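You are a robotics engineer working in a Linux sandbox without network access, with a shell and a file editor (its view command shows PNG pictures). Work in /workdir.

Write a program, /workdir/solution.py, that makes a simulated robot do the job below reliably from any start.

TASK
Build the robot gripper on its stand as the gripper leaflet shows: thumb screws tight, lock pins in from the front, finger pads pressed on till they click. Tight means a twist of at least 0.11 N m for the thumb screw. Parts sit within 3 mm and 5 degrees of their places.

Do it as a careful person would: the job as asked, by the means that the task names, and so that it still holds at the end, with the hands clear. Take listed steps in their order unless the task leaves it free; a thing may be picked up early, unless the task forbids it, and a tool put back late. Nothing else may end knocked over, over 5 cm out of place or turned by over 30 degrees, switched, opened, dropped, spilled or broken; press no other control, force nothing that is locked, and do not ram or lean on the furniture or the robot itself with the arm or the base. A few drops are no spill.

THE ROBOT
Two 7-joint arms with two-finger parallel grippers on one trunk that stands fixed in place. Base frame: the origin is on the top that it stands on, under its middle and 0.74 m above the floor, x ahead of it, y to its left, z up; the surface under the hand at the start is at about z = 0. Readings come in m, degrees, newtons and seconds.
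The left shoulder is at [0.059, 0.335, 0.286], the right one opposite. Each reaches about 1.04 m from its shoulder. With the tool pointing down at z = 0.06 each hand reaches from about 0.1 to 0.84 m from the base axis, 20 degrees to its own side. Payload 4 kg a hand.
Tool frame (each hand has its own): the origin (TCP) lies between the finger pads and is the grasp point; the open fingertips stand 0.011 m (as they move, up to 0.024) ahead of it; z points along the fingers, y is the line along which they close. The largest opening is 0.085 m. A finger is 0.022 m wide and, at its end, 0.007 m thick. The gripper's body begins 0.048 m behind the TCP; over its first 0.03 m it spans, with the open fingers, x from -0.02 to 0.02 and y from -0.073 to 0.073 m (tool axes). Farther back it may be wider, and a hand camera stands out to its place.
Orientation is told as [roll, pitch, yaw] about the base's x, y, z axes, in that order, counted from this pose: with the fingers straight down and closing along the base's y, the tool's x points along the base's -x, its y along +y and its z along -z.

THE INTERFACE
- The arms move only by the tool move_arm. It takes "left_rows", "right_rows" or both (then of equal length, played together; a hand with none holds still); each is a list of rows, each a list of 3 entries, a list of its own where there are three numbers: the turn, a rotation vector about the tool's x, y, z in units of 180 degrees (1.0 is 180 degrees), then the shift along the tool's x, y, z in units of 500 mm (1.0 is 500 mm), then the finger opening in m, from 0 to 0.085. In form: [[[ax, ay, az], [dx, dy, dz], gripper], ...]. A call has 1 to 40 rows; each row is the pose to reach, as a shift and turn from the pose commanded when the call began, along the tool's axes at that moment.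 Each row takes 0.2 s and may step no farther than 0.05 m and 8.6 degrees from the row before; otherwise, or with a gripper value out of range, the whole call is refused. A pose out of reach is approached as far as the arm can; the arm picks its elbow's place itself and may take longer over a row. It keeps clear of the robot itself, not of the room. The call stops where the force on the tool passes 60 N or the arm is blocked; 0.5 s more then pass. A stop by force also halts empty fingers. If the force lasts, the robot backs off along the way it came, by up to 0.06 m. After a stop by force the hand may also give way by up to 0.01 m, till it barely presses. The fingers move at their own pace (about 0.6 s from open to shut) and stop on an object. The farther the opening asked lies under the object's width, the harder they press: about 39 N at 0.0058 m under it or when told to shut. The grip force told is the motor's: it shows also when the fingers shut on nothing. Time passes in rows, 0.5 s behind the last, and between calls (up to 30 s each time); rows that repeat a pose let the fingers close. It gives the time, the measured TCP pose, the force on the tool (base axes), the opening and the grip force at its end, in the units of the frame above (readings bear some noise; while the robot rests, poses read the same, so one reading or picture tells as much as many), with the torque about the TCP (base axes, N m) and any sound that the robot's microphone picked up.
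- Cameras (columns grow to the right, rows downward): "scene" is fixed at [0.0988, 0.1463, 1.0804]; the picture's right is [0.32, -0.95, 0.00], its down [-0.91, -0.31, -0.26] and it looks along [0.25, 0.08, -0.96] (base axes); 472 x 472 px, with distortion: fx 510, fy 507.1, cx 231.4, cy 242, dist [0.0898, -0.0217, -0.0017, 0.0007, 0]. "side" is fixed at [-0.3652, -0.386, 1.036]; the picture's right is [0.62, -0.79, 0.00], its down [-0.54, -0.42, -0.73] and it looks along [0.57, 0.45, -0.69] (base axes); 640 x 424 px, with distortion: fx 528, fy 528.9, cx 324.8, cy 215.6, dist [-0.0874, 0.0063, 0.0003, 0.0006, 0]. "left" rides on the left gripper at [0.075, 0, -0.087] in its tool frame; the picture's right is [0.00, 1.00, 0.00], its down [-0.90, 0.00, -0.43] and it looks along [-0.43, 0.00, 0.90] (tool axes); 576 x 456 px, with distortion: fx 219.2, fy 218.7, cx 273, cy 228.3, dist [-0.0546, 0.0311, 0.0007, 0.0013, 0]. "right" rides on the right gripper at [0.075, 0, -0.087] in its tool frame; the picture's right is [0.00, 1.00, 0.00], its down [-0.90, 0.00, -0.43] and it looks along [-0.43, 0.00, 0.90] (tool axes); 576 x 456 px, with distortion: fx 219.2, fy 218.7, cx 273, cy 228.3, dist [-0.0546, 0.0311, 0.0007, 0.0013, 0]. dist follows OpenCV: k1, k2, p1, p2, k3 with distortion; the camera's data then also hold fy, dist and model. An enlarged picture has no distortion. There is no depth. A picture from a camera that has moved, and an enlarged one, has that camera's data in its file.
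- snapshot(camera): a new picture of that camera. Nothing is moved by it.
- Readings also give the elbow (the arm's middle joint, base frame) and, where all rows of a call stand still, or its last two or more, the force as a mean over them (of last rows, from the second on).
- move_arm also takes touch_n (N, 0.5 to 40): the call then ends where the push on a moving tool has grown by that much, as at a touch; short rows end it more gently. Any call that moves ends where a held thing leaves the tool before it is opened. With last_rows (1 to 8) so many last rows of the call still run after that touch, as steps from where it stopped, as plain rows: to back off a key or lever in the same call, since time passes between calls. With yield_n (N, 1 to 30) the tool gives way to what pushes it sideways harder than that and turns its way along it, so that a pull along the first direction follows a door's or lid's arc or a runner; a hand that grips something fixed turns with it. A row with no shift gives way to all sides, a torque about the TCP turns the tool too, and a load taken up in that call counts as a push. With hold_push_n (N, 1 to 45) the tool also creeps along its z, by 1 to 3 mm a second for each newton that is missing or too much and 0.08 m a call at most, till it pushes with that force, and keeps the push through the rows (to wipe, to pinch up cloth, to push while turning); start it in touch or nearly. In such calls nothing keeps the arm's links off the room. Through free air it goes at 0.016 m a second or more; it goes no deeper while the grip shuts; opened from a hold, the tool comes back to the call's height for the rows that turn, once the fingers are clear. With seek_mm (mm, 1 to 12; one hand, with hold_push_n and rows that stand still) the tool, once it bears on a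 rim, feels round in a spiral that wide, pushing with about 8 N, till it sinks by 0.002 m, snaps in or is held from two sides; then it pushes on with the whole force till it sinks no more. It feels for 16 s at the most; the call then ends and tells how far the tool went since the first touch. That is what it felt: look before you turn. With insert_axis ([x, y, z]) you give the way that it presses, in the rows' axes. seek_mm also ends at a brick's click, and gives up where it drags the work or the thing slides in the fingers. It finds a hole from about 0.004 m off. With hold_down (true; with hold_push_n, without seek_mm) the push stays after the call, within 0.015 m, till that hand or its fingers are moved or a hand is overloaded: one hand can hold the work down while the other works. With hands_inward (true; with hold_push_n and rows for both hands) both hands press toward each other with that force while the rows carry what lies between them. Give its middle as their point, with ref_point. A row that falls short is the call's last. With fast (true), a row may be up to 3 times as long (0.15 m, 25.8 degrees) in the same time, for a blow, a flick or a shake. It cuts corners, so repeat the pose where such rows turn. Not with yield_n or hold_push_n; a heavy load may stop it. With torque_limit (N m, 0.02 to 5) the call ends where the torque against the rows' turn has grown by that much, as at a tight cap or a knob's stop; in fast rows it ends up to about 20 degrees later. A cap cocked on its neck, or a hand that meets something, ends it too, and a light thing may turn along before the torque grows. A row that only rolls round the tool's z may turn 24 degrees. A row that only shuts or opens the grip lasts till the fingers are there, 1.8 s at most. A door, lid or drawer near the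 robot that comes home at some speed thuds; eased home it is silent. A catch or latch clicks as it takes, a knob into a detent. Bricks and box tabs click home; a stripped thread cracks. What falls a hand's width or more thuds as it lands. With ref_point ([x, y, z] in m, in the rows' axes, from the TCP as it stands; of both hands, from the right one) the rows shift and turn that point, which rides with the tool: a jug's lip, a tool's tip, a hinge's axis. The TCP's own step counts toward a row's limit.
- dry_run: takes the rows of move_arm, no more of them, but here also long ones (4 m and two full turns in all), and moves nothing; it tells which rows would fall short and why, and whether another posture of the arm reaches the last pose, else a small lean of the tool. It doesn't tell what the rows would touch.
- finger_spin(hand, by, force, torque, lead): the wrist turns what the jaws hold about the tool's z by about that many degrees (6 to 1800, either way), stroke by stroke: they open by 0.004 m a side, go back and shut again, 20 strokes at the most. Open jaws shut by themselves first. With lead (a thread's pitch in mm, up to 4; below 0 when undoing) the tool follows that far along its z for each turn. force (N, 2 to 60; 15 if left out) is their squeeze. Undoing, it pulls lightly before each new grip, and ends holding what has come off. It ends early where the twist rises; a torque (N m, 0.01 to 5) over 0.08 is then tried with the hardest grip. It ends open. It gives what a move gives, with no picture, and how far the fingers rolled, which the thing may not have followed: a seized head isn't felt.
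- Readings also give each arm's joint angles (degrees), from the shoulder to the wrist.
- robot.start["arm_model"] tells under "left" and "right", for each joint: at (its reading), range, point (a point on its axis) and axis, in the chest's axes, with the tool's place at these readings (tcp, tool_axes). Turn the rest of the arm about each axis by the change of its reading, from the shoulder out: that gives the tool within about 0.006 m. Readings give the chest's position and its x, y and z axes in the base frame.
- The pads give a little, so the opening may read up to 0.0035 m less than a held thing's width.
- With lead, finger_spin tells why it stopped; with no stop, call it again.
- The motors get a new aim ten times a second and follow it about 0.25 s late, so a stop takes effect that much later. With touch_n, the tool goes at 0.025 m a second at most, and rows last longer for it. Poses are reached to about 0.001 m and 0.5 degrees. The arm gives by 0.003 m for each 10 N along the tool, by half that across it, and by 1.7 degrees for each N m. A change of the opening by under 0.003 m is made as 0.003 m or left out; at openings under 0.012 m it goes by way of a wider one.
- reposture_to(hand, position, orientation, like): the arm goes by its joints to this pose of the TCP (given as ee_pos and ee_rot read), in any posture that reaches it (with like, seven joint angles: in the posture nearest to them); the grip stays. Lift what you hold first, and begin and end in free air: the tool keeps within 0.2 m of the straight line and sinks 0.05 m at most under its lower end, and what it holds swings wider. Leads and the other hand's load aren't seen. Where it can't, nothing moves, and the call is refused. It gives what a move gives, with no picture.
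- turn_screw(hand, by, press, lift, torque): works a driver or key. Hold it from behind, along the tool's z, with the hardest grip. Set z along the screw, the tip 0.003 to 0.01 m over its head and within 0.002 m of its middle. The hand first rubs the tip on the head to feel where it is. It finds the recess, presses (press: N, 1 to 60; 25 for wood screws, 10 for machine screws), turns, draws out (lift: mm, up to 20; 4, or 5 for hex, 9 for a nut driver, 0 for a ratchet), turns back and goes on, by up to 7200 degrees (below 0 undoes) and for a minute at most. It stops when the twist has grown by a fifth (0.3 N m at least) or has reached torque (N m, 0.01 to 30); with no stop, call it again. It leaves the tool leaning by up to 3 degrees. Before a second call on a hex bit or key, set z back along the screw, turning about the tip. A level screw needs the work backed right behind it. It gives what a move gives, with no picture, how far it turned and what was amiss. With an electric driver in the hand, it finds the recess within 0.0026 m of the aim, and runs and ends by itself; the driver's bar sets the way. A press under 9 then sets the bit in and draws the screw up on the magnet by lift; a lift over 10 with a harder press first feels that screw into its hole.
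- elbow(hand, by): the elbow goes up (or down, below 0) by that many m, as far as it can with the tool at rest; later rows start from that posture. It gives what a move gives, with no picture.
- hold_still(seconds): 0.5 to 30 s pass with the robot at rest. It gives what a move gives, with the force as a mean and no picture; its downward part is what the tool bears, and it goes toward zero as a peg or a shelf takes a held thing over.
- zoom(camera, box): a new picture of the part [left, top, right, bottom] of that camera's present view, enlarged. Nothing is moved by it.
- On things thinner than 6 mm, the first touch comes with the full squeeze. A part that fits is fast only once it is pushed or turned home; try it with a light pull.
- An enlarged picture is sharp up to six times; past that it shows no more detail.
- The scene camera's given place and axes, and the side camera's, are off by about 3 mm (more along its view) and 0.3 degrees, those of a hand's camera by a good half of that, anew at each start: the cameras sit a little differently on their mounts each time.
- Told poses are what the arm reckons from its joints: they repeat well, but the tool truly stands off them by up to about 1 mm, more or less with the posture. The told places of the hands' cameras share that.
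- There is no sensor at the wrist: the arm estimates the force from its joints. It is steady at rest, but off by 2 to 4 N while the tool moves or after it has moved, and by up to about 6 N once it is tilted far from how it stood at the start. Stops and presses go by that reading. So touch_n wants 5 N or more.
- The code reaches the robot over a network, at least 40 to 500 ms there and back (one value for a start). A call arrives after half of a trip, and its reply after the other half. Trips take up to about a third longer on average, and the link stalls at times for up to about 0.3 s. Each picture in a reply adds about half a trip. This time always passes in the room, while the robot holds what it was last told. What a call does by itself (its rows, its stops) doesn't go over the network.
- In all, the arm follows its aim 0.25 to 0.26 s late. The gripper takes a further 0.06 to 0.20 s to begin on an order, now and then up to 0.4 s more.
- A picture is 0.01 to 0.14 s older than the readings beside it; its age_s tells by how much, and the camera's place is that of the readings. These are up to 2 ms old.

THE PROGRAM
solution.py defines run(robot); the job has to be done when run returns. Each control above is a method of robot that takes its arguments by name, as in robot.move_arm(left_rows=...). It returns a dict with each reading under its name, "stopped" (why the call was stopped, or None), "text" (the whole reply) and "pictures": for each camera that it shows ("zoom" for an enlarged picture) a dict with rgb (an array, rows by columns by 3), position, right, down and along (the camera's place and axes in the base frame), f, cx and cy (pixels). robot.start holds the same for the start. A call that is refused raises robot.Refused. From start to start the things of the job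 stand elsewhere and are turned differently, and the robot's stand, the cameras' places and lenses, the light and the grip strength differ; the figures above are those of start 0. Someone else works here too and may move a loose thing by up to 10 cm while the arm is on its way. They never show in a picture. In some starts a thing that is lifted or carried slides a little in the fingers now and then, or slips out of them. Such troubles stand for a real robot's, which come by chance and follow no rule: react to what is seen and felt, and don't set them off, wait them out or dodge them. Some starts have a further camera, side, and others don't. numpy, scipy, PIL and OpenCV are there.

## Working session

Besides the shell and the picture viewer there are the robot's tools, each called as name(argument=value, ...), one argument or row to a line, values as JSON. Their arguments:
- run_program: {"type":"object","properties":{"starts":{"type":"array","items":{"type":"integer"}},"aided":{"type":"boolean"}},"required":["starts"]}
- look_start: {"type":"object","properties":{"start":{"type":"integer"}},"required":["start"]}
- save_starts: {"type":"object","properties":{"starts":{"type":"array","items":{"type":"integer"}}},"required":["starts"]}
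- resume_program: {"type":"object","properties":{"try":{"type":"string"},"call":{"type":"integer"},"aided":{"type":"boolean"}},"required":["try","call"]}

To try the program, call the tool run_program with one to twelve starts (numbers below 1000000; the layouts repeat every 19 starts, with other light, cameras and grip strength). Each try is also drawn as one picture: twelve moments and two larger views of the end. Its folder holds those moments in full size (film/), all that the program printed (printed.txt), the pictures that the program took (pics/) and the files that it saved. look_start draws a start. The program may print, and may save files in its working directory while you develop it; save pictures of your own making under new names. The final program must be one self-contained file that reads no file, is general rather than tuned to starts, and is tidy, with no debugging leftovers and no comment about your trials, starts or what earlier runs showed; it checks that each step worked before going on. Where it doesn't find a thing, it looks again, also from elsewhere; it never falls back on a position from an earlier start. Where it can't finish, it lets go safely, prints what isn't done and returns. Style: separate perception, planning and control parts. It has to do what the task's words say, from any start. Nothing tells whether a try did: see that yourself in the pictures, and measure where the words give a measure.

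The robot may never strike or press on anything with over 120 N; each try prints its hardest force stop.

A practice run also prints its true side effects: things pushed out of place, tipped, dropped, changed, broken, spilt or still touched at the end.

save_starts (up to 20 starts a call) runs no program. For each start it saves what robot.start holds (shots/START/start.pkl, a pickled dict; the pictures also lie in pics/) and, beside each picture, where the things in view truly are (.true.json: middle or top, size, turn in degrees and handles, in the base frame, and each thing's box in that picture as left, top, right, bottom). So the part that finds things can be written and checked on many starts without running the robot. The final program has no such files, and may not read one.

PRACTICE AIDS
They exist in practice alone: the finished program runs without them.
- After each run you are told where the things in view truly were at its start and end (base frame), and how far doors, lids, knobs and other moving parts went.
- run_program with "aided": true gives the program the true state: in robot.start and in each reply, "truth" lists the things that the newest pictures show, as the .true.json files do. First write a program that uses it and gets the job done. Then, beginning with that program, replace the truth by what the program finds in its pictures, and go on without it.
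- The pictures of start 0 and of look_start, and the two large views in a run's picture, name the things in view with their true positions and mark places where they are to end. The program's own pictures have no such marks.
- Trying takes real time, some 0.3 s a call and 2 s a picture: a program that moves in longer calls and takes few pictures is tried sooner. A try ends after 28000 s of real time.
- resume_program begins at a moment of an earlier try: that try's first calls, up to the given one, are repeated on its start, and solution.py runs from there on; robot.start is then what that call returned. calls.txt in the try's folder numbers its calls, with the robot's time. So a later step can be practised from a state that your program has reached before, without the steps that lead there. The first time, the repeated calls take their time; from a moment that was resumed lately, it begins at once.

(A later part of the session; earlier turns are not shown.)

```bash
cd /workdir; cat dev/m21_search.py dev/m30_kin.py dev/m31_room.py
```

```text
from m20_view import *
# ---8<---
class Overhead:
    """What pictures from one eye show, redrawn as if it looked straight down at the bench.

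    Its maps tell, cell by cell, how strong an edge of each slant is, and which paints may be there.
    """

    SLANTS, TILE, UNKNOWN = 8, 16, 55

    def __init__(self, views, cell):
        self.views, self.eye, self.cell = views, views[0].eye, cell
        spans = [np.clip(view.on_level(block((0, view.size[0]), (0, view.size[1]), 0)[:, :2])[:, :2],
                         self.eye[:2] - 0.6, self.eye[:2] + 0.6) for view in views]
        self.low = np.vstack(spans).min(0) - 2 * self.TILE * cell
        self.size = np.ceil((np.vstack(spans).max(0) - self.low) / cell).astype(int) + 2 * self.TILE
        self.maps = np.zeros((self.SLANTS + len(PAINTS), *self.size), np.uint8)
        self.known = np.zeros(self.size, bool)
        for view, span in zip(views, spans):
            first, last = ((np.array([span.min(0), span.max(0)]) - self.low) / cell).astype(int)
            self._draw(view, first, last - first + 1)
        edges = self.maps[:self.SLANTS].astype(np.float32)
        wide = np.array([cv2.dilate(e, np.ones((3, 3))) for e in edges])
        self.maps[:self.SLANTS] = 40 + np.maximum(edges, 0.6 * wide) - 0.35 * np.roll(wide, self.SLANTS // 2, 0)
        self.known &= ~self._covered(views[0].blockers)

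    def _draw(self, view, first, cells):
        pixel = np.linalg.norm(view.on_level(view.size / 2) - self.eye) / view.f
        fine = max(1, round(self.cell / pixel))
        start = np.r_[self.low + (first - 0.5 + 0.5 / fine) * self.cell, 0] - self.eye
        lens = np.array([[view.f, 0, view.centre[0]], [0, view.f, view.centre[1]], [0, 0, 1]])
        H = lens @ view.camera[:3, :3].T @ np.c_[Y * self.cell / fine, X * self.cell / fine, start]

        def level(image, how, border=cv2.BORDER_CONSTANT):
            return cv2.warpPerspective(image, H, tuple(int(n) for n in cells[::-1] * fine),
                                       flags=how | cv2.WARP_INVERSE_MAP, borderMode=border)

        def pooled(image):
            return cv2.dilate(image, np.ones((fine, fine)), anchor=(0, 0))[::fine, ::fine]

        inside = level(np.ones(view.size[::-1], np.uint8), cv2.INTER_NEAREST)
        tone = level(view.tone, cv2.INTER_LINEAR, cv2.BORDER_REPLICATE).astype(np.float32) / view.grain
        slopes = [cv2.Sobel(tone, -1, dx, 1 - dx, scale=1 / 8) for dx in (0, 1)]
        crisp = [g - 0.6 * cv2.blur(g, (9, 9)) for g in slopes]
        xx, yy, xy, cx, cy = (np.einsum("ijc,ijc->ij", a, b) for a, b in
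                              (slopes[:1] * 2, slopes[1:] * 2, slopes, crisp[:1] * 2, crisp[1:] * 2))
        slant = np.arctan2(2 * xy, xx - yy)
        rows, columns = np.indices(slant.shape, np.float32)
        across = np.sin(slant / 2), np.cos(slant / 2)
        crest = np.all([xx + yy >= cv2.remap(xx + yy, columns + s * across[0], rows + s * across[1],
                                             cv2.INTER_LINEAR) for s in (-1, 1)], 0)
        strength = 100 * saturate(0.75 * np.sqrt(np.minimum(xx + yy, cx + cy))) * crest * inside
        paints = level(view.paints, cv2.INTER_NEAREST)
        part = np.s_[first[0]:first[0] + cells[0], first[1]:first[1] + cells[1]]
        for n, layer in enumerate(self.maps):
            new = (strength * np.maximum(np.cos(slant - np.float32(2 * np.pi * n / self.SLANTS)), 0) ** 2
                   if n < self.SLANTS else ((paints >> (n - self.SLANTS)) & 1) * np.uint8(100))
            layer[part] = np.maximum(layer[part], pooled(new))
        self.known[part] |= pooled(inside) > 0

    def cells(self, points):
        """Where on the maps points appear."""
        drop = np.maximum(self.eye[2] - points[..., 2:], 0.01)
        return (self.eye[:2] - self.low + (points[..., :2] - self.eye[:2]) * self.eye[2] / drop) / self.cell

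    def _covered(self, things):
        mask = np.zeros(self.size, np.uint8)
        for shape, T in things:
            for solid in shape.solids:
                corners = np.clip(self.cells(place(T, solid.corners)), -5000, 5000)
                cv2.fillConvexPoly(mask, cv2.convexHull(corners[:, ::-1].round().astype(np.int32)), 1)
        return cv2.dilate(mask, np.ones((3, 3))) > 0

    def without(self, things):
        """A copy in which the given (shape, pose) pairs, and all that isn't seen, say nothing."""
        other = copy.copy(self)
        other.known = self.known & ~self._covered(things)
        other.maps = np.where(other.known, self.maps, np.uint8(self.UNKNOWN))
        return other

    def sees(self, point):
        i, j = np.clip(self.cells(point).round(), 0, self.size - 1).astype(int)
        return self.known[i, j]

    def _marks(self, shape, poses):
        """For each pose, the map and the cell that each of the shape's marks falls on."""
        R, t = poses[:, :3, :3], poses[:, None, :3, 3]
        marks = shape.marks(unit((self.eye - t) @ R - shape.middle)[:, 0])
        points = marks[..., :3] @ R.swapaxes(1, 2) + t
        along, ray = marks[..., 3:6] @ R.swapaxes(1, 2), points - self.eye
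        tangent = along[..., :2] - ray[..., :2] * along[..., 2:] / ray[..., 2:]
        slant = np.round(np.arctan2(tangent[..., 0], -tangent[..., 1]) / np.pi * self.SLANTS) % self.SLANTS
        return np.where(marks[..., 6] < 0, slant, self.SLANTS + marks[..., 6]).astype(int), self.cells(points)

    @staticmethod
    def _score(values):
        edges = values[:, :Shape.EDGE_MARKS].sum(1, np.uint16) / np.float32(100 * Shape.EDGE_MARKS) - 0.4
        paint = values[:, Shape.EDGE_MARKS:].sum(1, np.uint16) / np.float32(100 * Shape.PAINT_MARKS)
        return edges * np.minimum(paint + 0.1, 1)

    def rate(self, shape, poses):
        """How well the shape matches at each pose."""
        layers, cells = self._marks(shape, poses)
        cells = np.clip(cells.round(), 0, self.size - 1).astype(int)
        return self._score(self.maps[layers, cells[..., 0], cells[..., 1]])

    def _promising(self, shape, area):
        """The middles of the tiles that have edges and the shape's paint about them."""
        paints = np.bincount(shape.skin[:, 6].astype(int), minlength=len(PAINTS)) * ([0.2] + [1] * (len(PAINTS) - 1))
        painted = (self.maps[self.SLANTS + np.argmax(paints)] == 100).astype(np.uint8)
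        busy = (self.maps[:self.SLANTS].max(0) > 115) & (cv2.dilate(painted, np.ones((3, 3))) > 0)
        span = int(self.TILE + 1.2 * shape.radius / self.cell)
        count = cv2.boxFilter(busy.astype(np.float32), -1, (span, span), normalize=False)
        tiles = np.argwhere(count[self.TILE // 2::self.TILE, self.TILE // 2::self.TILE]
                            > 1.5 * shape.radius / self.cell) * self.TILE + self.TILE // 2
        return [(tile, spot) for tile, spot in zip(tiles, self.low + tiles * self.cell)
                if np.all(np.abs(spot - area[0]) < area[1] + self.TILE * self.cell)]

    def scan(self, shape, stances, area):
        """Slides the shape, in each of the given poses about the origin, over an area (middle, half size).

        Gives (score, pose) for the best match in each tile.
        """
        windows = np.lib.stride_tricks.sliding_window_view(self.maps, (self.TILE, self.TILE), (1, 2))
        middle = np.mean([place(T, shape.middle) for T in stances], 0)
        shrink, found = 1 - middle[2] / self.eye[2], []
        for tile, spot in self._promising(shape, (self.eye[:2] + (area[0] - self.eye[:2]) / shrink, area[1] / shrink)):
            poses = stances.copy()
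            poses[:, :2, 3] += self.eye[:2] + (spot - self.eye[:2]) * shrink - middle[:2]
            layers, cells = self._marks(shape, poses)
            cells = np.clip(cells.round() - self.TILE // 2, 0, self.size - self.TILE).astype(int)
            scores = self._score(windows[layers, cells[..., 0], cells[..., 1]])
            n, i, j = np.unravel_index(np.argmax(scores), scores.shape)
            slide = (np.array([i, j]) - self.TILE // 2) * self.cell * shrink
            found.append((float(scores[n, i, j]), shifted(poses[n], np.r_[slide, 0])))
        return found


def shake(shape, T, overheads, rise, tilt):
    """Improves a match of the first overhead by the others: its height, then its whole pose."""
    middle, random = place(T, shape.middle), np.random.default_rng(0)
    ray = (overheads[0].eye - middle) / (overheads[0].eye - middle)[2]

    def rated(changes):
        poses = np.tile(np.eye(4), (len(changes), 1, 1))
        spins = Rotation.from_rotvec(changes[:, 3:]).as_matrix()
        poses[:, :3, :3] = spins @ T[:3, :3]
        poses[:, :3, 3] = middle + spins @ (T[:3, 3] - middle) + changes[:, :3] @ np.array([X, Y, ray])
        return np.mean([o.rate(shape, poses) for o in overheads], 0) - 0.5 * np.abs(changes[:, 2]), poses

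    changes = np.outer(np.arange(*rise, 2) * MM, np.eye(6)[2])
    best = changes[np.argmax(rated(changes)[0])]
    cell = overheads[0].cell
    spread = np.diag(np.r_[cell, cell, 2 * cell, np.radians([tilt, tilt]), 1.5 * cell / shape.radius] ** 2)
    for _ in range(6):
        changes = np.vstack([best, random.multivariate_normal(best, spread, 160)])
        scores, poses = rated(changes)
        elite = changes[np.argsort(-scores)[:16]]
        spread = 0.3 * spread + 0.7 * (elite - best).T @ (elite - best) / len(elite)
        best = elite.mean(0)
    scores, poses = rated(best[None])
    return scores[0], poses[0]


def views_of(shape, T, overheads, most=4):
    """The pictures that show most of a shape."""
    corners = place(T, shape.skin[::8, :3])
    shares = [(view.shows(corners).mean(), view) for o in overheads for view in o.views]
    return [view for share, view in sorted(shares, key=lambda pair: -pair[0])[:most] if share > 0.2]


def overlap(shape, T, other_shape, other):
    """The share of a shape's surface that lies within another's bodies."""
    return other_shape.filled(place(inverse(other) @ T, shape.skin[:, :3]), 0.5 * MM).mean()


def search(shape, stances, overheads, area, count, others=(), rise=(0, 1), tilt=0.01, good=0.5):
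    """Looks for up to count things of a shape; stances are groups of poses about the origin.

    rise (mm) and tilt (degrees) tell how much higher and how much more tilted they may be.
    """
    overheads = [o.without(others) for o in overheads]
    leads = sorted(((score, n, o, T) for o in overheads for n, group in enumerate(stances)
                    for score, T in o.scan(shape, group, area)), key=lambda lead: -lead[0])
    shaken, tried = [], []
    for score, n, first, T in leads:
        middle = place(T, shape.middle)
        if len(shaken) >= 3 * count + 2 * len(stances) + 3 or score < 0.22:
            break
        if sum(m == n and np.linalg.norm(middle - spot) < 0.5 * shape.radius for m, spot in tried) < 2:
            tried.append((n, middle))
            seeing = [first] + [o for o in overheads if o is not first and o.sees(middle)][:3]
            shaken.append(shake(shape, T, seeing, rise, tilt))
    found = []
    for score, T in sorted(shaken, key=lambda pair: -pair[0]):
        views = views_of(shape, T, overheads, 4 if shape.radius < 0.1 else 6)
        if views and (score > 0.85 * max(s for s, _ in shaken) or sum(s.score > good for s in distinct(shape, found)) < count):
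            found.append(fit(shape, T, views, (4, 4, rise[1] / 8, tilt, tilt, 6), None, others, overheads[0].cell))
    return distinct(shape, found)[:count]


def distinct(shape, sightings):
    """The best sightings that don't claim the same place."""
    kept = []
    for s in sorted(sightings, key=lambda s: -s.score):
        if all(overlap(shape, s.pose, shape, k.pose) < 0.12 and
               np.linalg.norm(place(s.pose, shape.middle) - place(k.pose, shape.middle)) > 0.3 * shape.radius
               for k in kept):
            kept.append(s)
    return kept


def stances_of(kind, ups, cell):
    """For each up direction, the kind's poses at all the yaws that a search has to try."""
    groups = []
    for up in ups:
        turns = kind.turns if abs(up[2]) > 0.999 else 1
        steps = max(1, round(max(36, 2.6 * kind.shape.radius / cell) / turns)) if turns < 24 else 1
        base = kind.lying(up, at=(0, 0, 0.004))
        groups.append(np.array([pose(rotation=turn(Z, 360 * n / steps / turns)) @ base for n in range(steps)]))
    return groups


def fixture_stances(z, yaws):
    """Poses of an upright thing whose front faces the robot, give or take some yaws."""
    return [np.array([pose((0, 0, z), turn(Z, yaw - 90)) for yaw in yaws])]
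from m22_scene import *
# ---8<---
# ============================================================================
# Planning
# ============================================================================


def spin_matrices(axis, radians):
    """Rotations about one axis by many angles."""
    K = np.cross(np.eye(3), axis)
    s, c = np.sin(radians)[..., None, None], np.cos(radians)[..., None, None]
    return np.eye(3) + s * K + (1 - c) * (K @ K)


class Kinematics:
    """One arm's joints: where its links are, and which postures reach a pose."""

    SWIVELS = np.array([0, 15, -15, 30, -30, 45, -45, 60, -60])

    def __init__(self, model, chest):
        self.limits = np.array(model["range"], float)
        self.points = place(chest, model["point"])
        self.axes = np.array(model["axis"]) @ chest[:3, :3].T
        self.tool = chest @ pose(model["tcp"], np.array(model["tool_axes"]).T)
        joints, axes, tools = self.forward(-np.array([model["at"]], float))
        self.points, self.axes, self.tool = joints[0], axes[0], tools[0]
        self.signs = np.sign([a[2 - k % 2] for k, a in enumerate(self.axes)])
        self.shoulder = self.points[1]
        self.upper = self.points[3, 2] - self.points[1, 2]
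        self.fore = self.points[5, 2] - self.points[3, 2]
        self.wrist = self.tool[2, 3] - self.points[5, 2]

    def forward(self, q):
        """Joint places, joint axes and tool poses for rows of joint angles."""
        q = np.radians(np.atleast_2d(q))
        R, t = np.tile(np.eye(3), (len(q), 1, 1)), np.zeros((len(q), 3))
        joints, axes = [], []
        for point, axis, value in zip(self.points, self.axes, q.T):
            joints.append(R @ point + t)
            axes.append(R @ axis)
            R = R @ spin_matrices(unit(axis), value)
            t = joints[-1] - R @ point
        tools = np.tile(np.eye(4), (len(q), 1, 1))
        tools[:, :3, :3], tools[:, :3, 3] = R @ self.tool[:3, :3], R @ self.tool[:3, 3] + t
        return np.stack(joints, 1), np.stack(axes, 1), tools

    def elbow_up(self, T):
        """Closed-form postures (poses x swivels x 7) of the arm without its small offsets."""
        reach = T[:, :3, 3] - self.wrist * T[:, :3, 2] - self.shoulder
        length = np.linalg.norm(reach, axis=1)
        along = reach / length[:, None]
        up = unit(Z - along * along[:, 2:])
        side = np.cross(along, up)
        lift = np.clip((self.upper ** 2 + length ** 2 - self.fore ** 2) / (2 * self.upper * length), -1, 1)
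        swivel = np.radians(self.SWIVELS)[None, :, None]
        out = np.cos(swivel) * up[:, None] + np.sin(swivel) * side[:, None]
        upper = lift[:, None, None] * along[:, None] + np.sqrt(1 - lift ** 2)[:, None, None] * out
        fore = unit(reach[:, None] - self.upper * upper)
        back = np.where(np.sum(upper[..., :2] * along[:, None, :2], -1) < 0, -1, 1)
        a1 = np.arctan2(back * upper[..., 1], back * upper[..., 0])
        a2 = back * np.arccos(np.clip(upper[..., 2], -1, 1))
        R = spin_matrices(Z, a1) @ spin_matrices(Y, a2)
        v = np.einsum("nsji,nsj->nsi", R, fore)
        a3, a4 = np.arctan2(v[..., 1], v[..., 0]), np.arccos(np.clip(v[..., 2], -1, 1))
        R = R @ spin_matrices(Z, a3) @ spin_matrices(Y, a4)
        M = R.swapaxes(-1, -2) @ (T[:, :3, :3] @ self.tool[:3, :3].T)[:, None]
        a5, a6 = np.arctan2(M[..., 1, 2], M[..., 0, 2]), np.arccos(np.clip(M[..., 2, 2], -1, 1))
        a7 = np.arctan2(M[..., 2, 1], -M[..., 2, 0])
        return np.degrees(np.stack([a1, a2, a3, a4, a5, a6, a7], -1)) * self.signs

    def track(self, q, T, steps=3):
        """The postures nearest to q that reach the poses T, as the arm itself would take them.

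        Also tells which of them do reach their pose.
        """
        q = np.array(q, float)
        for step in range(steps + 1):
            joints, axes, tools = self.forward(q)
            spin = T[:, :3, :3] @ tools[:, :3, :3].swapaxes(1, 2)
            error = np.hstack([T[:, :3, 3] - tools[:, :3, 3], Rotation.from_matrix(spin).as_rotvec()])
            if step == steps:
                return q, (np.abs(error[:, :3]).max(1) < MM) & (np.abs(error[:, 3:]).max(1) < 0.005)
            J = np.concatenate([np.cross(axes, tools[:, None, :3, 3] - joints), axes], 2)
            gain = np.linalg.solve(J.swapaxes(1, 2) @ J + 1e-5 * np.eye(6), error[..., None])
            q += np.degrees(np.clip((J @ gain)[..., 0], -0.5, 0.5))

    def margin(self, q):
        """How many degrees a posture keeps from the joints' ends and from a straight elbow or wrist."""
        room = np.minimum(q - self.limits[:, 0], self.limits[:, 1] - q)
        room[..., 3] = 4 * np.minimum(self.limits[3, 1] - q[..., 3], (q[..., 3] - 14) / 2)
        room[..., 5] = np.minimum(room[..., 5], np.abs(q[..., 5]) * 1.5 - 8)
        return room.min(-1)

    def postures(self, T):
        """For each pose a posture per swivel of the elbow, and whether it reaches the pose."""
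        T = np.asarray(T)
        q = self.elbow_up(T)
        shape = q.shape
        q, reached = self.track(q.reshape(-1, 7), np.repeat(T, shape[1], 0))
        return wrap(q).reshape(shape), reached.reshape(shape[:2])
from m22_scene import *
from m30_kin import *
# ---8<---
class Trouble(Exception):
    """A step didn't work out; the job looks again and tries anew."""


class Relief:
    """The top surface of things over a square of the bench, grown by each of some margins (mm)."""

    def __init__(self, things, middle, half, cell, margins):
        self.low, self.cell, self.size = np.asarray(middle[:2]) - half, cell, int(2 * half / cell) + 1
        self.margins = np.r_[-1, margins] * MM
        top = np.zeros((self.size, self.size), np.float32)
        for shape, T in things:
            for solid in shape.solids:
                self._draw(top, solid, T)
        reaches = np.round(self.margins[1:] / cell).astype(int)
        self.layers = np.stack([cv2.dilate(top, cv2.getStructuringElement(cv2.MORPH_ELLIPSE, (2 * n + 1,) * 2))
                                + np.float32(margin) for n, margin in zip(reaches, self.margins[1:])], -1)

    def _draw(self, top, solid, T):
        corners = (place(T, solid.corners)[:, :2] - self.low) / self.cell
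        first, last = np.clip([corners.min(0), corners.max(0) + 2], 0, self.size).astype(int)
        if (last > first).all():
            normals = solid.planes[:, :3] @ T[:3, :3].T
            offsets = solid.planes[:, 3] - normals @ T[:3, 3] - 0.4 * self.cell * np.hypot(*normals.T[:2])
            spots = np.moveaxis(np.mgrid[first[0]:last[0], first[1]:last[1]], 0, -1) * self.cell + self.low
            slopes = np.where(np.abs(normals[:, 2]) < 1e-6, 1e-6, normals[:, 2])
            heights = -(spots @ normals[:, :2].T + offsets) / slopes
            upper, lower = heights[..., slopes > 0].min(-1), heights[..., slopes < 0].max(-1)
            part = top[first[0]:last[0], first[1]:last[1]]
            part[:] = np.maximum(part, np.where(upper > lower, upper, 0))

    def gap(self, points):
        """The widest margin that each point keeps (below zero: it is inside a thing)."""
        cells = np.clip((points[..., :2] - self.low) / self.cell + 0.5, 0, self.size - 1).astype(int)
        return self.margins[(points[..., 2:] > self.layers[cells[..., 0], cells[..., 1]]).sum(-1)]


def surface_points(solids, spacing):
    """Points on the edges and faces of solids, about a spacing (mm) apart."""
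    points = np.vstack([np.vstack([s.ridges(spacing * MM)[:, :3], s.skin(spacing * MM)[0]]) for s in solids])
    return points[np.unique(np.round(points / (spacing * MM)), axis=0, return_index=True)[1]]


@functools.lru_cache(maxsize=64)
def hand_points(millimetres, coarse=False):
    """Points on a hand with that opening, and the margin that each has to keep."""
    opening = millimetres * MM
    groups = [(pad_solids(opening), 3, 0), (linkage_solids(opening), 7, 2), (palm_solids(), 16, 7)]
    clouds = [surface_points(solids, 25 if coarse else spacing) for solids, spacing, _ in groups]
    return np.vstack(clouds), np.repeat([margin * MM for *_, margin in groups], [len(c) for c in clouds])


def carried(poses, points):
    """The points as each of many poses places them."""
    return points @ poses[:, :3, :3].swapaxes(1, 2) + poses[:, None, :3, 3]


def robot_stand(shoulders):
    """The robot's own fixed parts: the columns under the shoulders and the camera mast between them."""
    pole = np.vstack([lathe((50, 100), sides=8), lathe((50, 650), at=(-170, 0), sides=8)])
    return Shape([Solid(rod(100, (0, z + 45), (x, y)), "white") for x, y, z in np.array(shoulders) / MM]
                 + [Solid(rod(100, (0, 30)), "dark"), Solid(block((-110, 72), 62, (0, 117)), "dark"),
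                    Solid(pole, "dark")])


def surroundings():
    """The bounds of the workplace about the stand: walls behind and to the left, other work to the right."""
    return Shape([Solid(block((400, 1500), 3000, (0, 2000)), "white"),
                  Solid(block(3000, (600, 1500), (0, 2000)), "white"),
                  Solid(block(3000, (-1500, -560), (0, 200)), "white")])


SURROUNDINGS = surroundings()
LEAFLET_ZONE = Shape([Solid(block((130, 400), 760, (0, 270)), "white")])
```

```bash
cd /workdir; cat dev/m32_motion.py dev/m33_grasp.py
```

```text
from m31_room import *
# ---8<---
CRUISE = 0.22
NOMINAL_MOUNT = pose((0.075, 0, -0.0874), turn(Z, 90) @ turn(X, -25.5))
NO_LOAD = np.zeros((0, 3))


class Motions:
    """Plans how the arms get about in a room; while one works, the other waits high up."""

    WAITING = np.array([0.0, -20, 0, 60, 0, 75, 0])
    LINK, ENOUGH = 0.05, 0.01

    def __init__(self, start):
        chest = pose(start["chest position"], np.array(start["chest axes"]).T)
        self.arms = {hand: Kinematics(start["arm_model"][hand], chest) for hand in HANDS}
        self.stand = robot_stand([arm.shoulder for arm in self.arms.values()])
        self.waiting = {hand: self.links(other_hand(hand), self.WAITING)[0] for hand in HANDS}
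        self.furnish(Scene(self.stand))

    def furnish(self, scene, without=()):
        """Takes in what stands in the room; until the leaflet is found, the arms keep off where it may be."""
        things = scene.things(without)
        if scene.housing is not None:
            about = pose(scene.housing[:3, 3] * [1, 1, 0])
            things += [(SURROUNDINGS, about)] + [(LEAFLET_ZONE, about)] * (scene.leaflet is None)
        self.relief = Relief(things, (0.35, 0.1), 1.15, 5 * MM, (0, 10, 20, 30, 45, 60, 70, 85))

    def links(self, hand, postures):
        """Points along the middle of an arm, from above its shoulder to its fingers."""
        joints, _, tools = self.arms[hand].forward(postures)
        knots = np.concatenate([joints[:, [1, 3, 5]], tools[:, None, :3, 3]], 1)
        stops = np.r_[0.5:1:0.125, 1:2:0.125, 2:3.01:0.125]
        return np.einsum("sk,nkc->nsc", np.maximum(0, 1 - np.abs(stops[:, None] - np.arange(4))), knots)

    def arm_gap(self, hand, postures):
        """How clear each posture keeps the arm of the room, of the other arm and of the space behind."""
        links = self.links(hand, postures)
        other = np.linalg.norm(links[:, :, None] - self.waiting[hand], axis=-1).min((1, 2)) - 0.15
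        return np.min([self.relief.gap(links[:, :-4]).min(1) - self.LINK, other, links[..., 0].min(1) + 0.22], 0)

    def hand_gap(self, tools, opening, load=NO_LOAD):
        points = np.vstack([hand_points(round(opening / MM), True)[0], load])
        return self.relief.gap(carried(tools, points)).min(1)

    def strain(self, hand, tools):
        """A quick guess at the cost of the arm's posture for each pose of the tool."""
        arm = self.arms[hand]
        margin = arm.margin(wrap(arm.elbow_up(tools)))
        return np.where(margin < 4, np.inf, self._posture_cost(margin)).min(1, initial=np.inf)

    @staticmethod
    def _posture_cost(margin):
        return np.abs(Kinematics.SWIVELS) / 60 + np.maximum(0, 20 - margin) / 8

    def route(self, hand, poses):
        """The best posture in which to begin a run through poses, and its cost (None: there is none)."""
        arm = self.arms[hand]
        first, reached = (values[0] for values in arm.postures(poses[:1]))
        q, margin, gap = first, arm.margin(first), self.arm_gap(hand, first)
        for T in poses[1:]:
            if not (reached & (margin > 4)).any():
                return None
            q, fine = arm.track(q, np.tile(T, (len(q), 1, 1)), 4)
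            reached, margin = reached & fine, np.minimum(margin, arm.margin(q))
            gap = np.minimum(gap, self.arm_gap(hand, q))
        cost = self._posture_cost(margin) + np.maximum(0, 0.03 - gap) / 0.02
        cost[~reached | (margin < 4) | (gap < self.ENOUGH - 1e-6)] = np.inf
        best = np.argmin(cost)
        return (first[best], cost[best]) if cost[best] < np.inf else None

    def _raised(self, hand, q, height):
        arm = self.arms[hand]
        for _ in range(3):
            lifted, reached = arm.track([q], shifted(arm.forward(q)[2][0], Z * height / 3)[None], 4)
            q = lifted[0] if reached[0] and arm.margin(lifted)[0] > 0 else q
        return q

    def _sweep(self, a, b):
        return np.linspace(a, b, 2 + int(np.abs(b - a).max() / 4))

    def _stages(self, hand, a, b):
        """The way between two postures, cut into stretches in which the tool goes nearly straight."""
        path = self.arms[hand].forward(self._sweep(a, b))[2][:, :3, 3]
        straight = np.linspace(path[0], path[-1], len(path))
        if np.linalg.norm(path - straight, axis=1).max() < 0.14 and path[:, 2].min() > straight[:, 2].min() - 0.03:
            return [b]
        return self._stages(hand, a, (a + b) / 2) + self._stages(hand, (a + b) / 2, b)

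    def transit(self, hand, start, end, opening, load=NO_LOAD):
        """Postures that lead from one posture to another, clear of everything."""
        def gap(postures):
            tools = self.arms[hand].forward(postures)[2]
            return np.minimum(self.arm_gap(hand, postures), self.hand_gap(tools, opening, load) - 0.01).min()

        def ways():
            yield []
            for height in (0.12, 0.3):
                up, down = self._raised(hand, start, height), self._raised(hand, end, height)
                yield from ([self._raised(hand, (start + end) / 2, height)], [up], [down], [up, down])
            middle = np.r_[self.WAITING[:6], (start[6] + end[6]) / 2]
            yield from ([middle], [up, middle, down])

        needed = min(0.02, gap(np.array([start, end]))) - 1e-6
        tried = []
        for stops in ways():
            legs = list(itertools.pairwise([start, *stops, end]))
            tried.append((gap(np.vstack([self._sweep(a, b) for a, b in legs])), legs))
            if tried[-1][0] >= needed:
                break
        width, legs = max(tried, key=lambda way: way[0])
        if width < min(needed, 0):
            raise Trouble("no clear way for the arm")
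        return [q for a, b in legs for q in self._stages(hand, a, b)]

    def viewpoint(self, postures, point, sight, distance):
        """A hand, pose and posture from which its camera sees a point along a line of sight.

        postures holds the present posture of each hand that may do it.
        """
        sight, options = unit(sight), []
        level = Rotation.align_vectors([sight], [TOOL_DOWN @ turn(Y, -8) @ Z])[0].as_matrix() @ TOOL_DOWN
        for roll in range(0, 360, 30):
            R = turn(sight, roll) @ level
            T = pose(point - distance * sight - R @ NOMINAL_MOUNT[:3, 3], R)
            if self.hand_gap(T[None], 0.085)[0] >= 0.03:
                options += [(hand, T, self.route(hand, [T])) for hand in postures]
        rated = [(route[1] + np.abs(route[0] - postures[hand]).max() / 60 + angle(T[:3, 2], -Z) / 20,
                  hand, T, route[0]) for hand, T, route in options if route]
        return min(rated, key=lambda option: option[0])[1:] if rated else None

    def station(self, hands, spot, yaw):
        """A hand, pose and posture from which its camera overlooks the bench about a spot."""
        for height, flip, hand in itertools.product((0.45, 0.39), (0, 180), hands):
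            R = turn(Z, yaw + flip) @ TOOL_DOWN
            T = pose(np.r_[spot, height] + 0.055 * R[:, 0] - R @ NOMINAL_MOUNT[:3, 3], R)
            route = self.route(hand, [T]) if self.hand_gap(T[None], 0.085)[0] >= 0.02 else None
            if route:
                return hand, T, route[0]
        return None


def other_hand(hand):
    return HANDS[1 - HANDS.index(hand)]
from m32_motion import *
# ---8<---
class Grips:
    """All the ways to hold a kind of part: the tool's poses in the part's frame, widths and costs."""

    def __init__(self, kind):
        rows = [row for pinch in kind.pinches for row in self._round(kind, *pinch)]
        self.tools, self.widths, self.costs = (np.array(column) for column in zip(*rows))

    @staticmethod
    def _round(kind, box, axis, cost):
        corners = block(*box) * MM
        low, high, closing = corners.min(0), corners.max(0), np.eye(3)[axis]
        middle, width = (low + high) / 2, (high - low)[axis]
        face = (np.random.default_rng(0).random((600, 3)) - 0.5) * (high - low) * (1 - closing)
        hand = linkage_solids(width) + palm_solids()[:1]
        for lean in range(0, 181 if kind.turns % 2 == 0 else 360, 15):
            forward = turn(closing, lean) @ (X if axis == 2 else -Z)
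            R = np.c_[np.cross(closing, forward), closing, forward]
            across, ahead = face @ R[:, 0], face @ forward
            for short, aside in itertools.product(np.array([-1.5, 1, 3.5, 6, 9, 13]) * MM,
                                                  np.array([0, 3, -3, 6, -6, 10, -10, 15, -15]) * MM):
                tip = ahead.max() - short
                touched = (np.abs(across - aside) < 10.5 * MM) & (ahead < tip - 0.5 * MM) & (ahead > tip - 28 * MM)
                if touched.mean() < 0.15:
                    continue
                span = np.hypot(np.ptp(across[touched]), np.ptp(ahead[touched]))
                off_centre = np.hypot(across[touched].mean() - aside, min(0, tip - ahead[touched].mean() - 6 * MM))
                T = pose(middle + R @ [aside, 0, tip - fingertip(width)], R)
                skin = place(inverse(T), kind.shape.skin[:, :3])
                if span > 6 * MM and all(solid.depth(skin).max() < -2.5 * MM for solid in hand) \
                        and all(solid.depth(skin).max() < 0.5 * MM for solid in pad_solids(width)) \
                        and Grips._can_enter(skin, width):
                    total = cost + 0.25 * max(0.0, 13 - span / MM) + 0.15 * off_centre / MM + 0.8 * (1 - touched.mean())
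                    yield from ((T @ pose(rotation=turn(Z, flip)), width, total) for flip in (0, 180))

    @staticmethod
    def _can_enter(skin, width):
        """Whether open fingers get past all of the part that lies behind their tips."""
        behind = skin[(skin[:, 2] < fingertip(width)) & (np.abs(skin[:, 0]) < 12 * MM)]
        return np.abs(behind[:, 1]).max(initial=0) < width / 2 + 2 * MM


grips_of = functools.cache(Grips)


class Visit:
    """A hand's call at a part's place: it comes empty and leaves with the part, or the other way round.

    way holds the offsets by which the part leaves that place.
    """

    BACK = 0.06

    def __init__(self, hand, part_pose, grip, width, opening, way):
        self.hand, self.part_pose, self.grip, self.width = hand, part_pose, grip, width
        self.opening, self.way, self.posture = opening, way, None

    @property
    def tool(self):
        return self.part_pose @ self.grip

    def empty_path(self):
        back = self.tool @ pose((0, 0, -self.BACK))
        return [back, cruising(back)]

    def loaded_path(self):
        out = [shifted(self.tool, offset) for offset in self.way]
        return [*out, cruising(out[-1])]

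    def path(self, taking):
        poses = [*self.empty_path()[::-1], self.tool, *self.loaded_path()]
        return poses if taking else poses[::-1]


def cruising(T):
    return shifted(T, Z * max(0.0, CRUISE - T[2, 3]))


class Site:
    """What it costs each hand to take or leave a part at a pose, by grip and likeness of the pose."""

    STEEPEST = 62
    MARGINS = (0, 1, 2, 3, 5, 8, 12)

    def __init__(self, kind, T, relief, way, spare, motions=None, chosen=slice(None)):
        self.grips, self.way, self.spare, self.motions = grips_of(kind), np.array(way), spare, motions
        self.poses = T @ kind.likenesses
        tools = self.poses @ self.grips.tools[:, None]
        tilt = np.degrees(np.arccos(np.clip(-tools[..., 2, 2], -1, 1)))
        sight = np.degrees(np.arccos(np.clip(tools[..., 2, :3] @ unit(NOMINAL_MOUNT[:3, 3]), -1, 1)))
        cost = np.full(tilt.shape, np.inf)
        cost[chosen] = np.where(tilt < self.STEEPEST, (tilt / 30) ** 2 + np.maximum(0, sight - 55) / 15, np.inf)[chosen]
        for width in np.unique(self.grips.widths):
            some = np.isfinite(cost) & (self.grips.widths == width)[:, None]
            cost[some] += self._crowding(relief, tools[some], width)
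        self.cost = {hand: cost.copy() for hand in HANDS}
        for hand in HANDS if motions else ():
            self.cost[hand][np.isfinite(cost)] += motions.strain(hand, tools[np.isfinite(cost)])

    def _crowding(self, relief, tools, width):
        wide, gap = width + self.spare, np.full(len(tools), 0.005)
        checks = ([(wide, True, 0, 0), (wide, False, 0, 0), (width, False, 0, 0)]
                  + [(wide, False, back, 0) for back in (0.012, 0.03, Visit.BACK)]
                  + [(width, False, 0, offset * share) for offset in self.way for share in (0.5, 1)])
        for opening, coarse, back, offset in checks:
            points, margins = hand_points(round(opening / MM), coarse)
            for batch in np.array_split(np.flatnonzero(gap >= 0), len(tools) // 200 + 1):
                gaps = relief.gap(carried(tools[batch], points - back * Z) + offset) - margins
                gap[batch] = np.minimum(gap[batch], gaps.min(1, initial=1) + 1e-6)
        return np.where(gap < 0, np.inf, np.interp(gap / MM, (0, 1, 2, 3, 5), (5, 1.8, 0.8, 0.3, 0)))

    def by_grip(self, hand):
        return self.cost[hand].min(1)

    def visit(self, hand, n, taking):
        """The cheapest visit with a grip, if the arm can follow it; if not, that one is struck off."""
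        likeness, width = np.argmin(self.cost[hand][n]), self.grips.widths[n]
        visit = Visit(hand, self.poses[likeness], self.grips.tools[n], width, width + self.spare, self.way)
        route = self.motions.route(hand, visit.path(taking)) if np.isfinite(self.cost[hand][n, likeness]) else None
        if route is None:
            same = np.abs(self.grips.tools[:, :3, :3] - visit.grip[:3, :3]).max((1, 2)) < 1e-6
            self.cost[hand][same, likeness] = np.inf
            return None
        visit.posture = route[0]
        return visit


class Transfers:
    """Plans how a part gets to its seat: straight there, or by way of the bench to be gripped anew."""

    TAKING, LEAVING, DETOUR, HAND_CHANGE = 0.011, 0.007, 8.0, 0.4

    def __init__(self, motions, scene):
        self.motions, self.scene = motions, scene

    def _relief(self, point, part):
        return Relief(self.scene.near(point, 0.25, [part]), point, 0.22, MM, Site.MARGINS)

    def way_out(self, part):
        """How a part gets free: along its axis out of a holder, else upward, else sideways first."""
        kind, others = part.kind, self.scene.near(part.middle, part.kind.shape.radius + 0.05, [part])
        for board in self.scene.boards if kind in HOLDER_SEATS else ():
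            holder = board @ HOLDER_SEATS[kind]
            if np.linalg.norm(holder[:3, 3] - part.pose[:3, 3]) < 0.006 and angle(holder[:3, 2], part.pose[:3, 2]) < 15:
                return [holder[:3, 2] * (0.032 if kind is PIN else 0.02)]
        skin = place(part.pose, kind.shape.skin[:, :3])

        def touches(way):
            steps = np.vstack([np.linspace(a, b, 13)[1:] for a, b in itertools.pairwise([0 * Z, *way, way[-1] + 0.06 * Z])])
            points = skin + steps[:, None]
            return sum(shape.filled(place(inverse(T), points), -0.7 * MM).sum() for shape, T in others)

        upward = [0.02 * Z]
        if not touches(upward):
            return upward
        sideways = [[0.003 * Z, 0.003 * Z + turn(Z, yaw) @ X * length]
                    for length in (0.012, 0.03) for yaw in range(0, 360, 30)]
        return min([upward, *sideways], key=touches)

    def free_spots(self, count):
        """Bare places on the bench, roomy ones near the stand first."""
        middle, half = self.scene.area
        spots = np.mgrid[-1:1:40j, -1:1:56j].reshape(2, -1).T * (half - 0.07) + middle
        room = np.max([r * (self.motions.relief.gap(np.c_[spots, np.full(len(spots), r + MM)]) >= r - 1e-6)
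                       for r in (0.045, 0.06, 0.07, 0.085)], 0)
        near_arm = np.min([np.linalg.norm(spots - arm.shoulder[:2], axis=1) for arm in self.motions.arms.values()], 0)
        cost = np.linalg.norm(spots - middle, axis=1) - 8 * room + 3 * np.abs(np.clip(near_arm, 0.36, 0.55) - near_arm)
        cost[room == 0] = np.inf
        for _ in range(count):
            best = np.argmin(cost)
            if np.isfinite(cost[best]):
                yield np.r_[spots[best], 0]
            cost[np.linalg.norm(spots - spots[best], axis=1) < 0.1] = np.inf

    @staticmethod
    @functools.cache
    def _on_bare_bench(kind):
        """For each steady way to lie, its up direction and the cost of each grip there."""
        bare = Relief([], (0, 0), 0.01, MM, Site.MARGINS)
        return [(up, Site(kind, kind.lying(up), bare, [0.02 * Z], Transfers.TAKING).by_grip(HANDS[0]) + 30 / tips)
                for up, tips in kind.rests if tips > 10]

    def _detours(self, kind, at_seat):
        """For each steady way to lie: its up direction, each grip's cost of going by it, and of going on from it."""
        own, bench, to_go = grips_of(kind).costs, self._on_bare_bench(kind), at_seat
        for _ in range(3):
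            onward = [own + costs + to_go for _, costs in bench]
            by_way = [costs + self.DETOUR + ahead.min() for (_, costs), ahead in zip(bench, onward)]
            to_go = np.min([at_seat, *by_way], 0)
        return [(up, there, ahead) for (up, _), there, ahead in zip(bench, by_way, onward)]

    def _set_down(self, part, hand, n, up, onward):
        """A visit that lays the part on the bench such that one of the best next grips can take it."""
        chosen = np.r_[n, np.flatnonzero(onward < onward.min() + 1.0)[:12]]
        options = []
        for spot in self.free_spots(4):
            relief = self._relief(spot, part)
            for yaw in range(0, 360, 30):
                site = Site(part.kind, part.kind.lying(up, yaw, spot), relief, [0.02 * Z], self.TAKING, self.motions, chosen)
                ahead, other, m = min(((site.by_grip(h) + onward)[m], h, m) for h in HANDS for m in chosen[1:])
                options.append((site.by_grip(hand)[n] + ahead + self.HAND_CHANGE * (other != hand), site, other, m))
        for cost, site, other, m in sorted(options, key=lambda option: option[0])[:12]:
            leaving = site.visit(hand, n, False) if np.isfinite(cost) else None
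            if leaving and site.visit(other, m, True):
                return leaving
        return None

    def seat_site(self, part, goal, chosen=slice(None)):
        kind = part.kind
        return Site(kind, goal @ pose((0, 0, kind.falls)), self._relief(goal[:3, 3], part),
                    [goal[:3, 2] * (kind.travel + 0.006)], self.LEAVING, self.motions, chosen)

    def plan(self, part, goal, hand_in_use, shunned=()):
        """The next leg of a part's way: a visit to take it, one to leave it, and whether that is at its goal.

        shunned are poses of the tool that have failed to take it.
        """
        kind, grips = part.kind, grips_of(part.kind)
        self.motions.furnish(self.scene)
        start = Site(kind, part.pose, self._relief(part.middle, part), self.way_out(part), self.TAKING, self.motions)
        for T, hand in itertools.product(shunned, HANDS):
            start.cost[hand] += 3 * (np.abs(start.poses @ grips.tools[:, None] - T)[..., :3, :].max((2, 3)) < 0.05)
        end = self.seat_site(part, goal)
        for _ in range(80):
            detours = self._detours(kind, np.min([end.by_grip(hand) for hand in HANDS], 0))
            ends = {hand: np.array([end.by_grip(hand), *[there for _, there, _ in detours]]) for hand in HANDS}
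            totals = np.array([grips.costs + start.by_grip(hand) + ends[hand] + self.HAND_CHANGE * (hand != hand_in_use)
                               for hand in HANDS])
            h, choice, n = np.unravel_index(np.argmin(totals), totals.shape)
            if np.isinf(totals[h, choice, n]):
                break
            taking = start.visit(HANDS[h], n, True)
            if taking is None:
                continue
            if choice == 0:
                leaving = end.visit(HANDS[h], n, False)
            else:
                leaving = self._set_down(part, HANDS[h], n, *detours[choice - 1][::2])
                if leaving is None:
                    start.cost[HANDS[h]][np.abs(grips.tools - taking.grip)[:, :3, :3].max((1, 2)) < 1e-6] = np.inf
            if leaving:
                return taking, leaving, choice == 0
        raise Trouble(f"no way found to move the {kind.name}")
```

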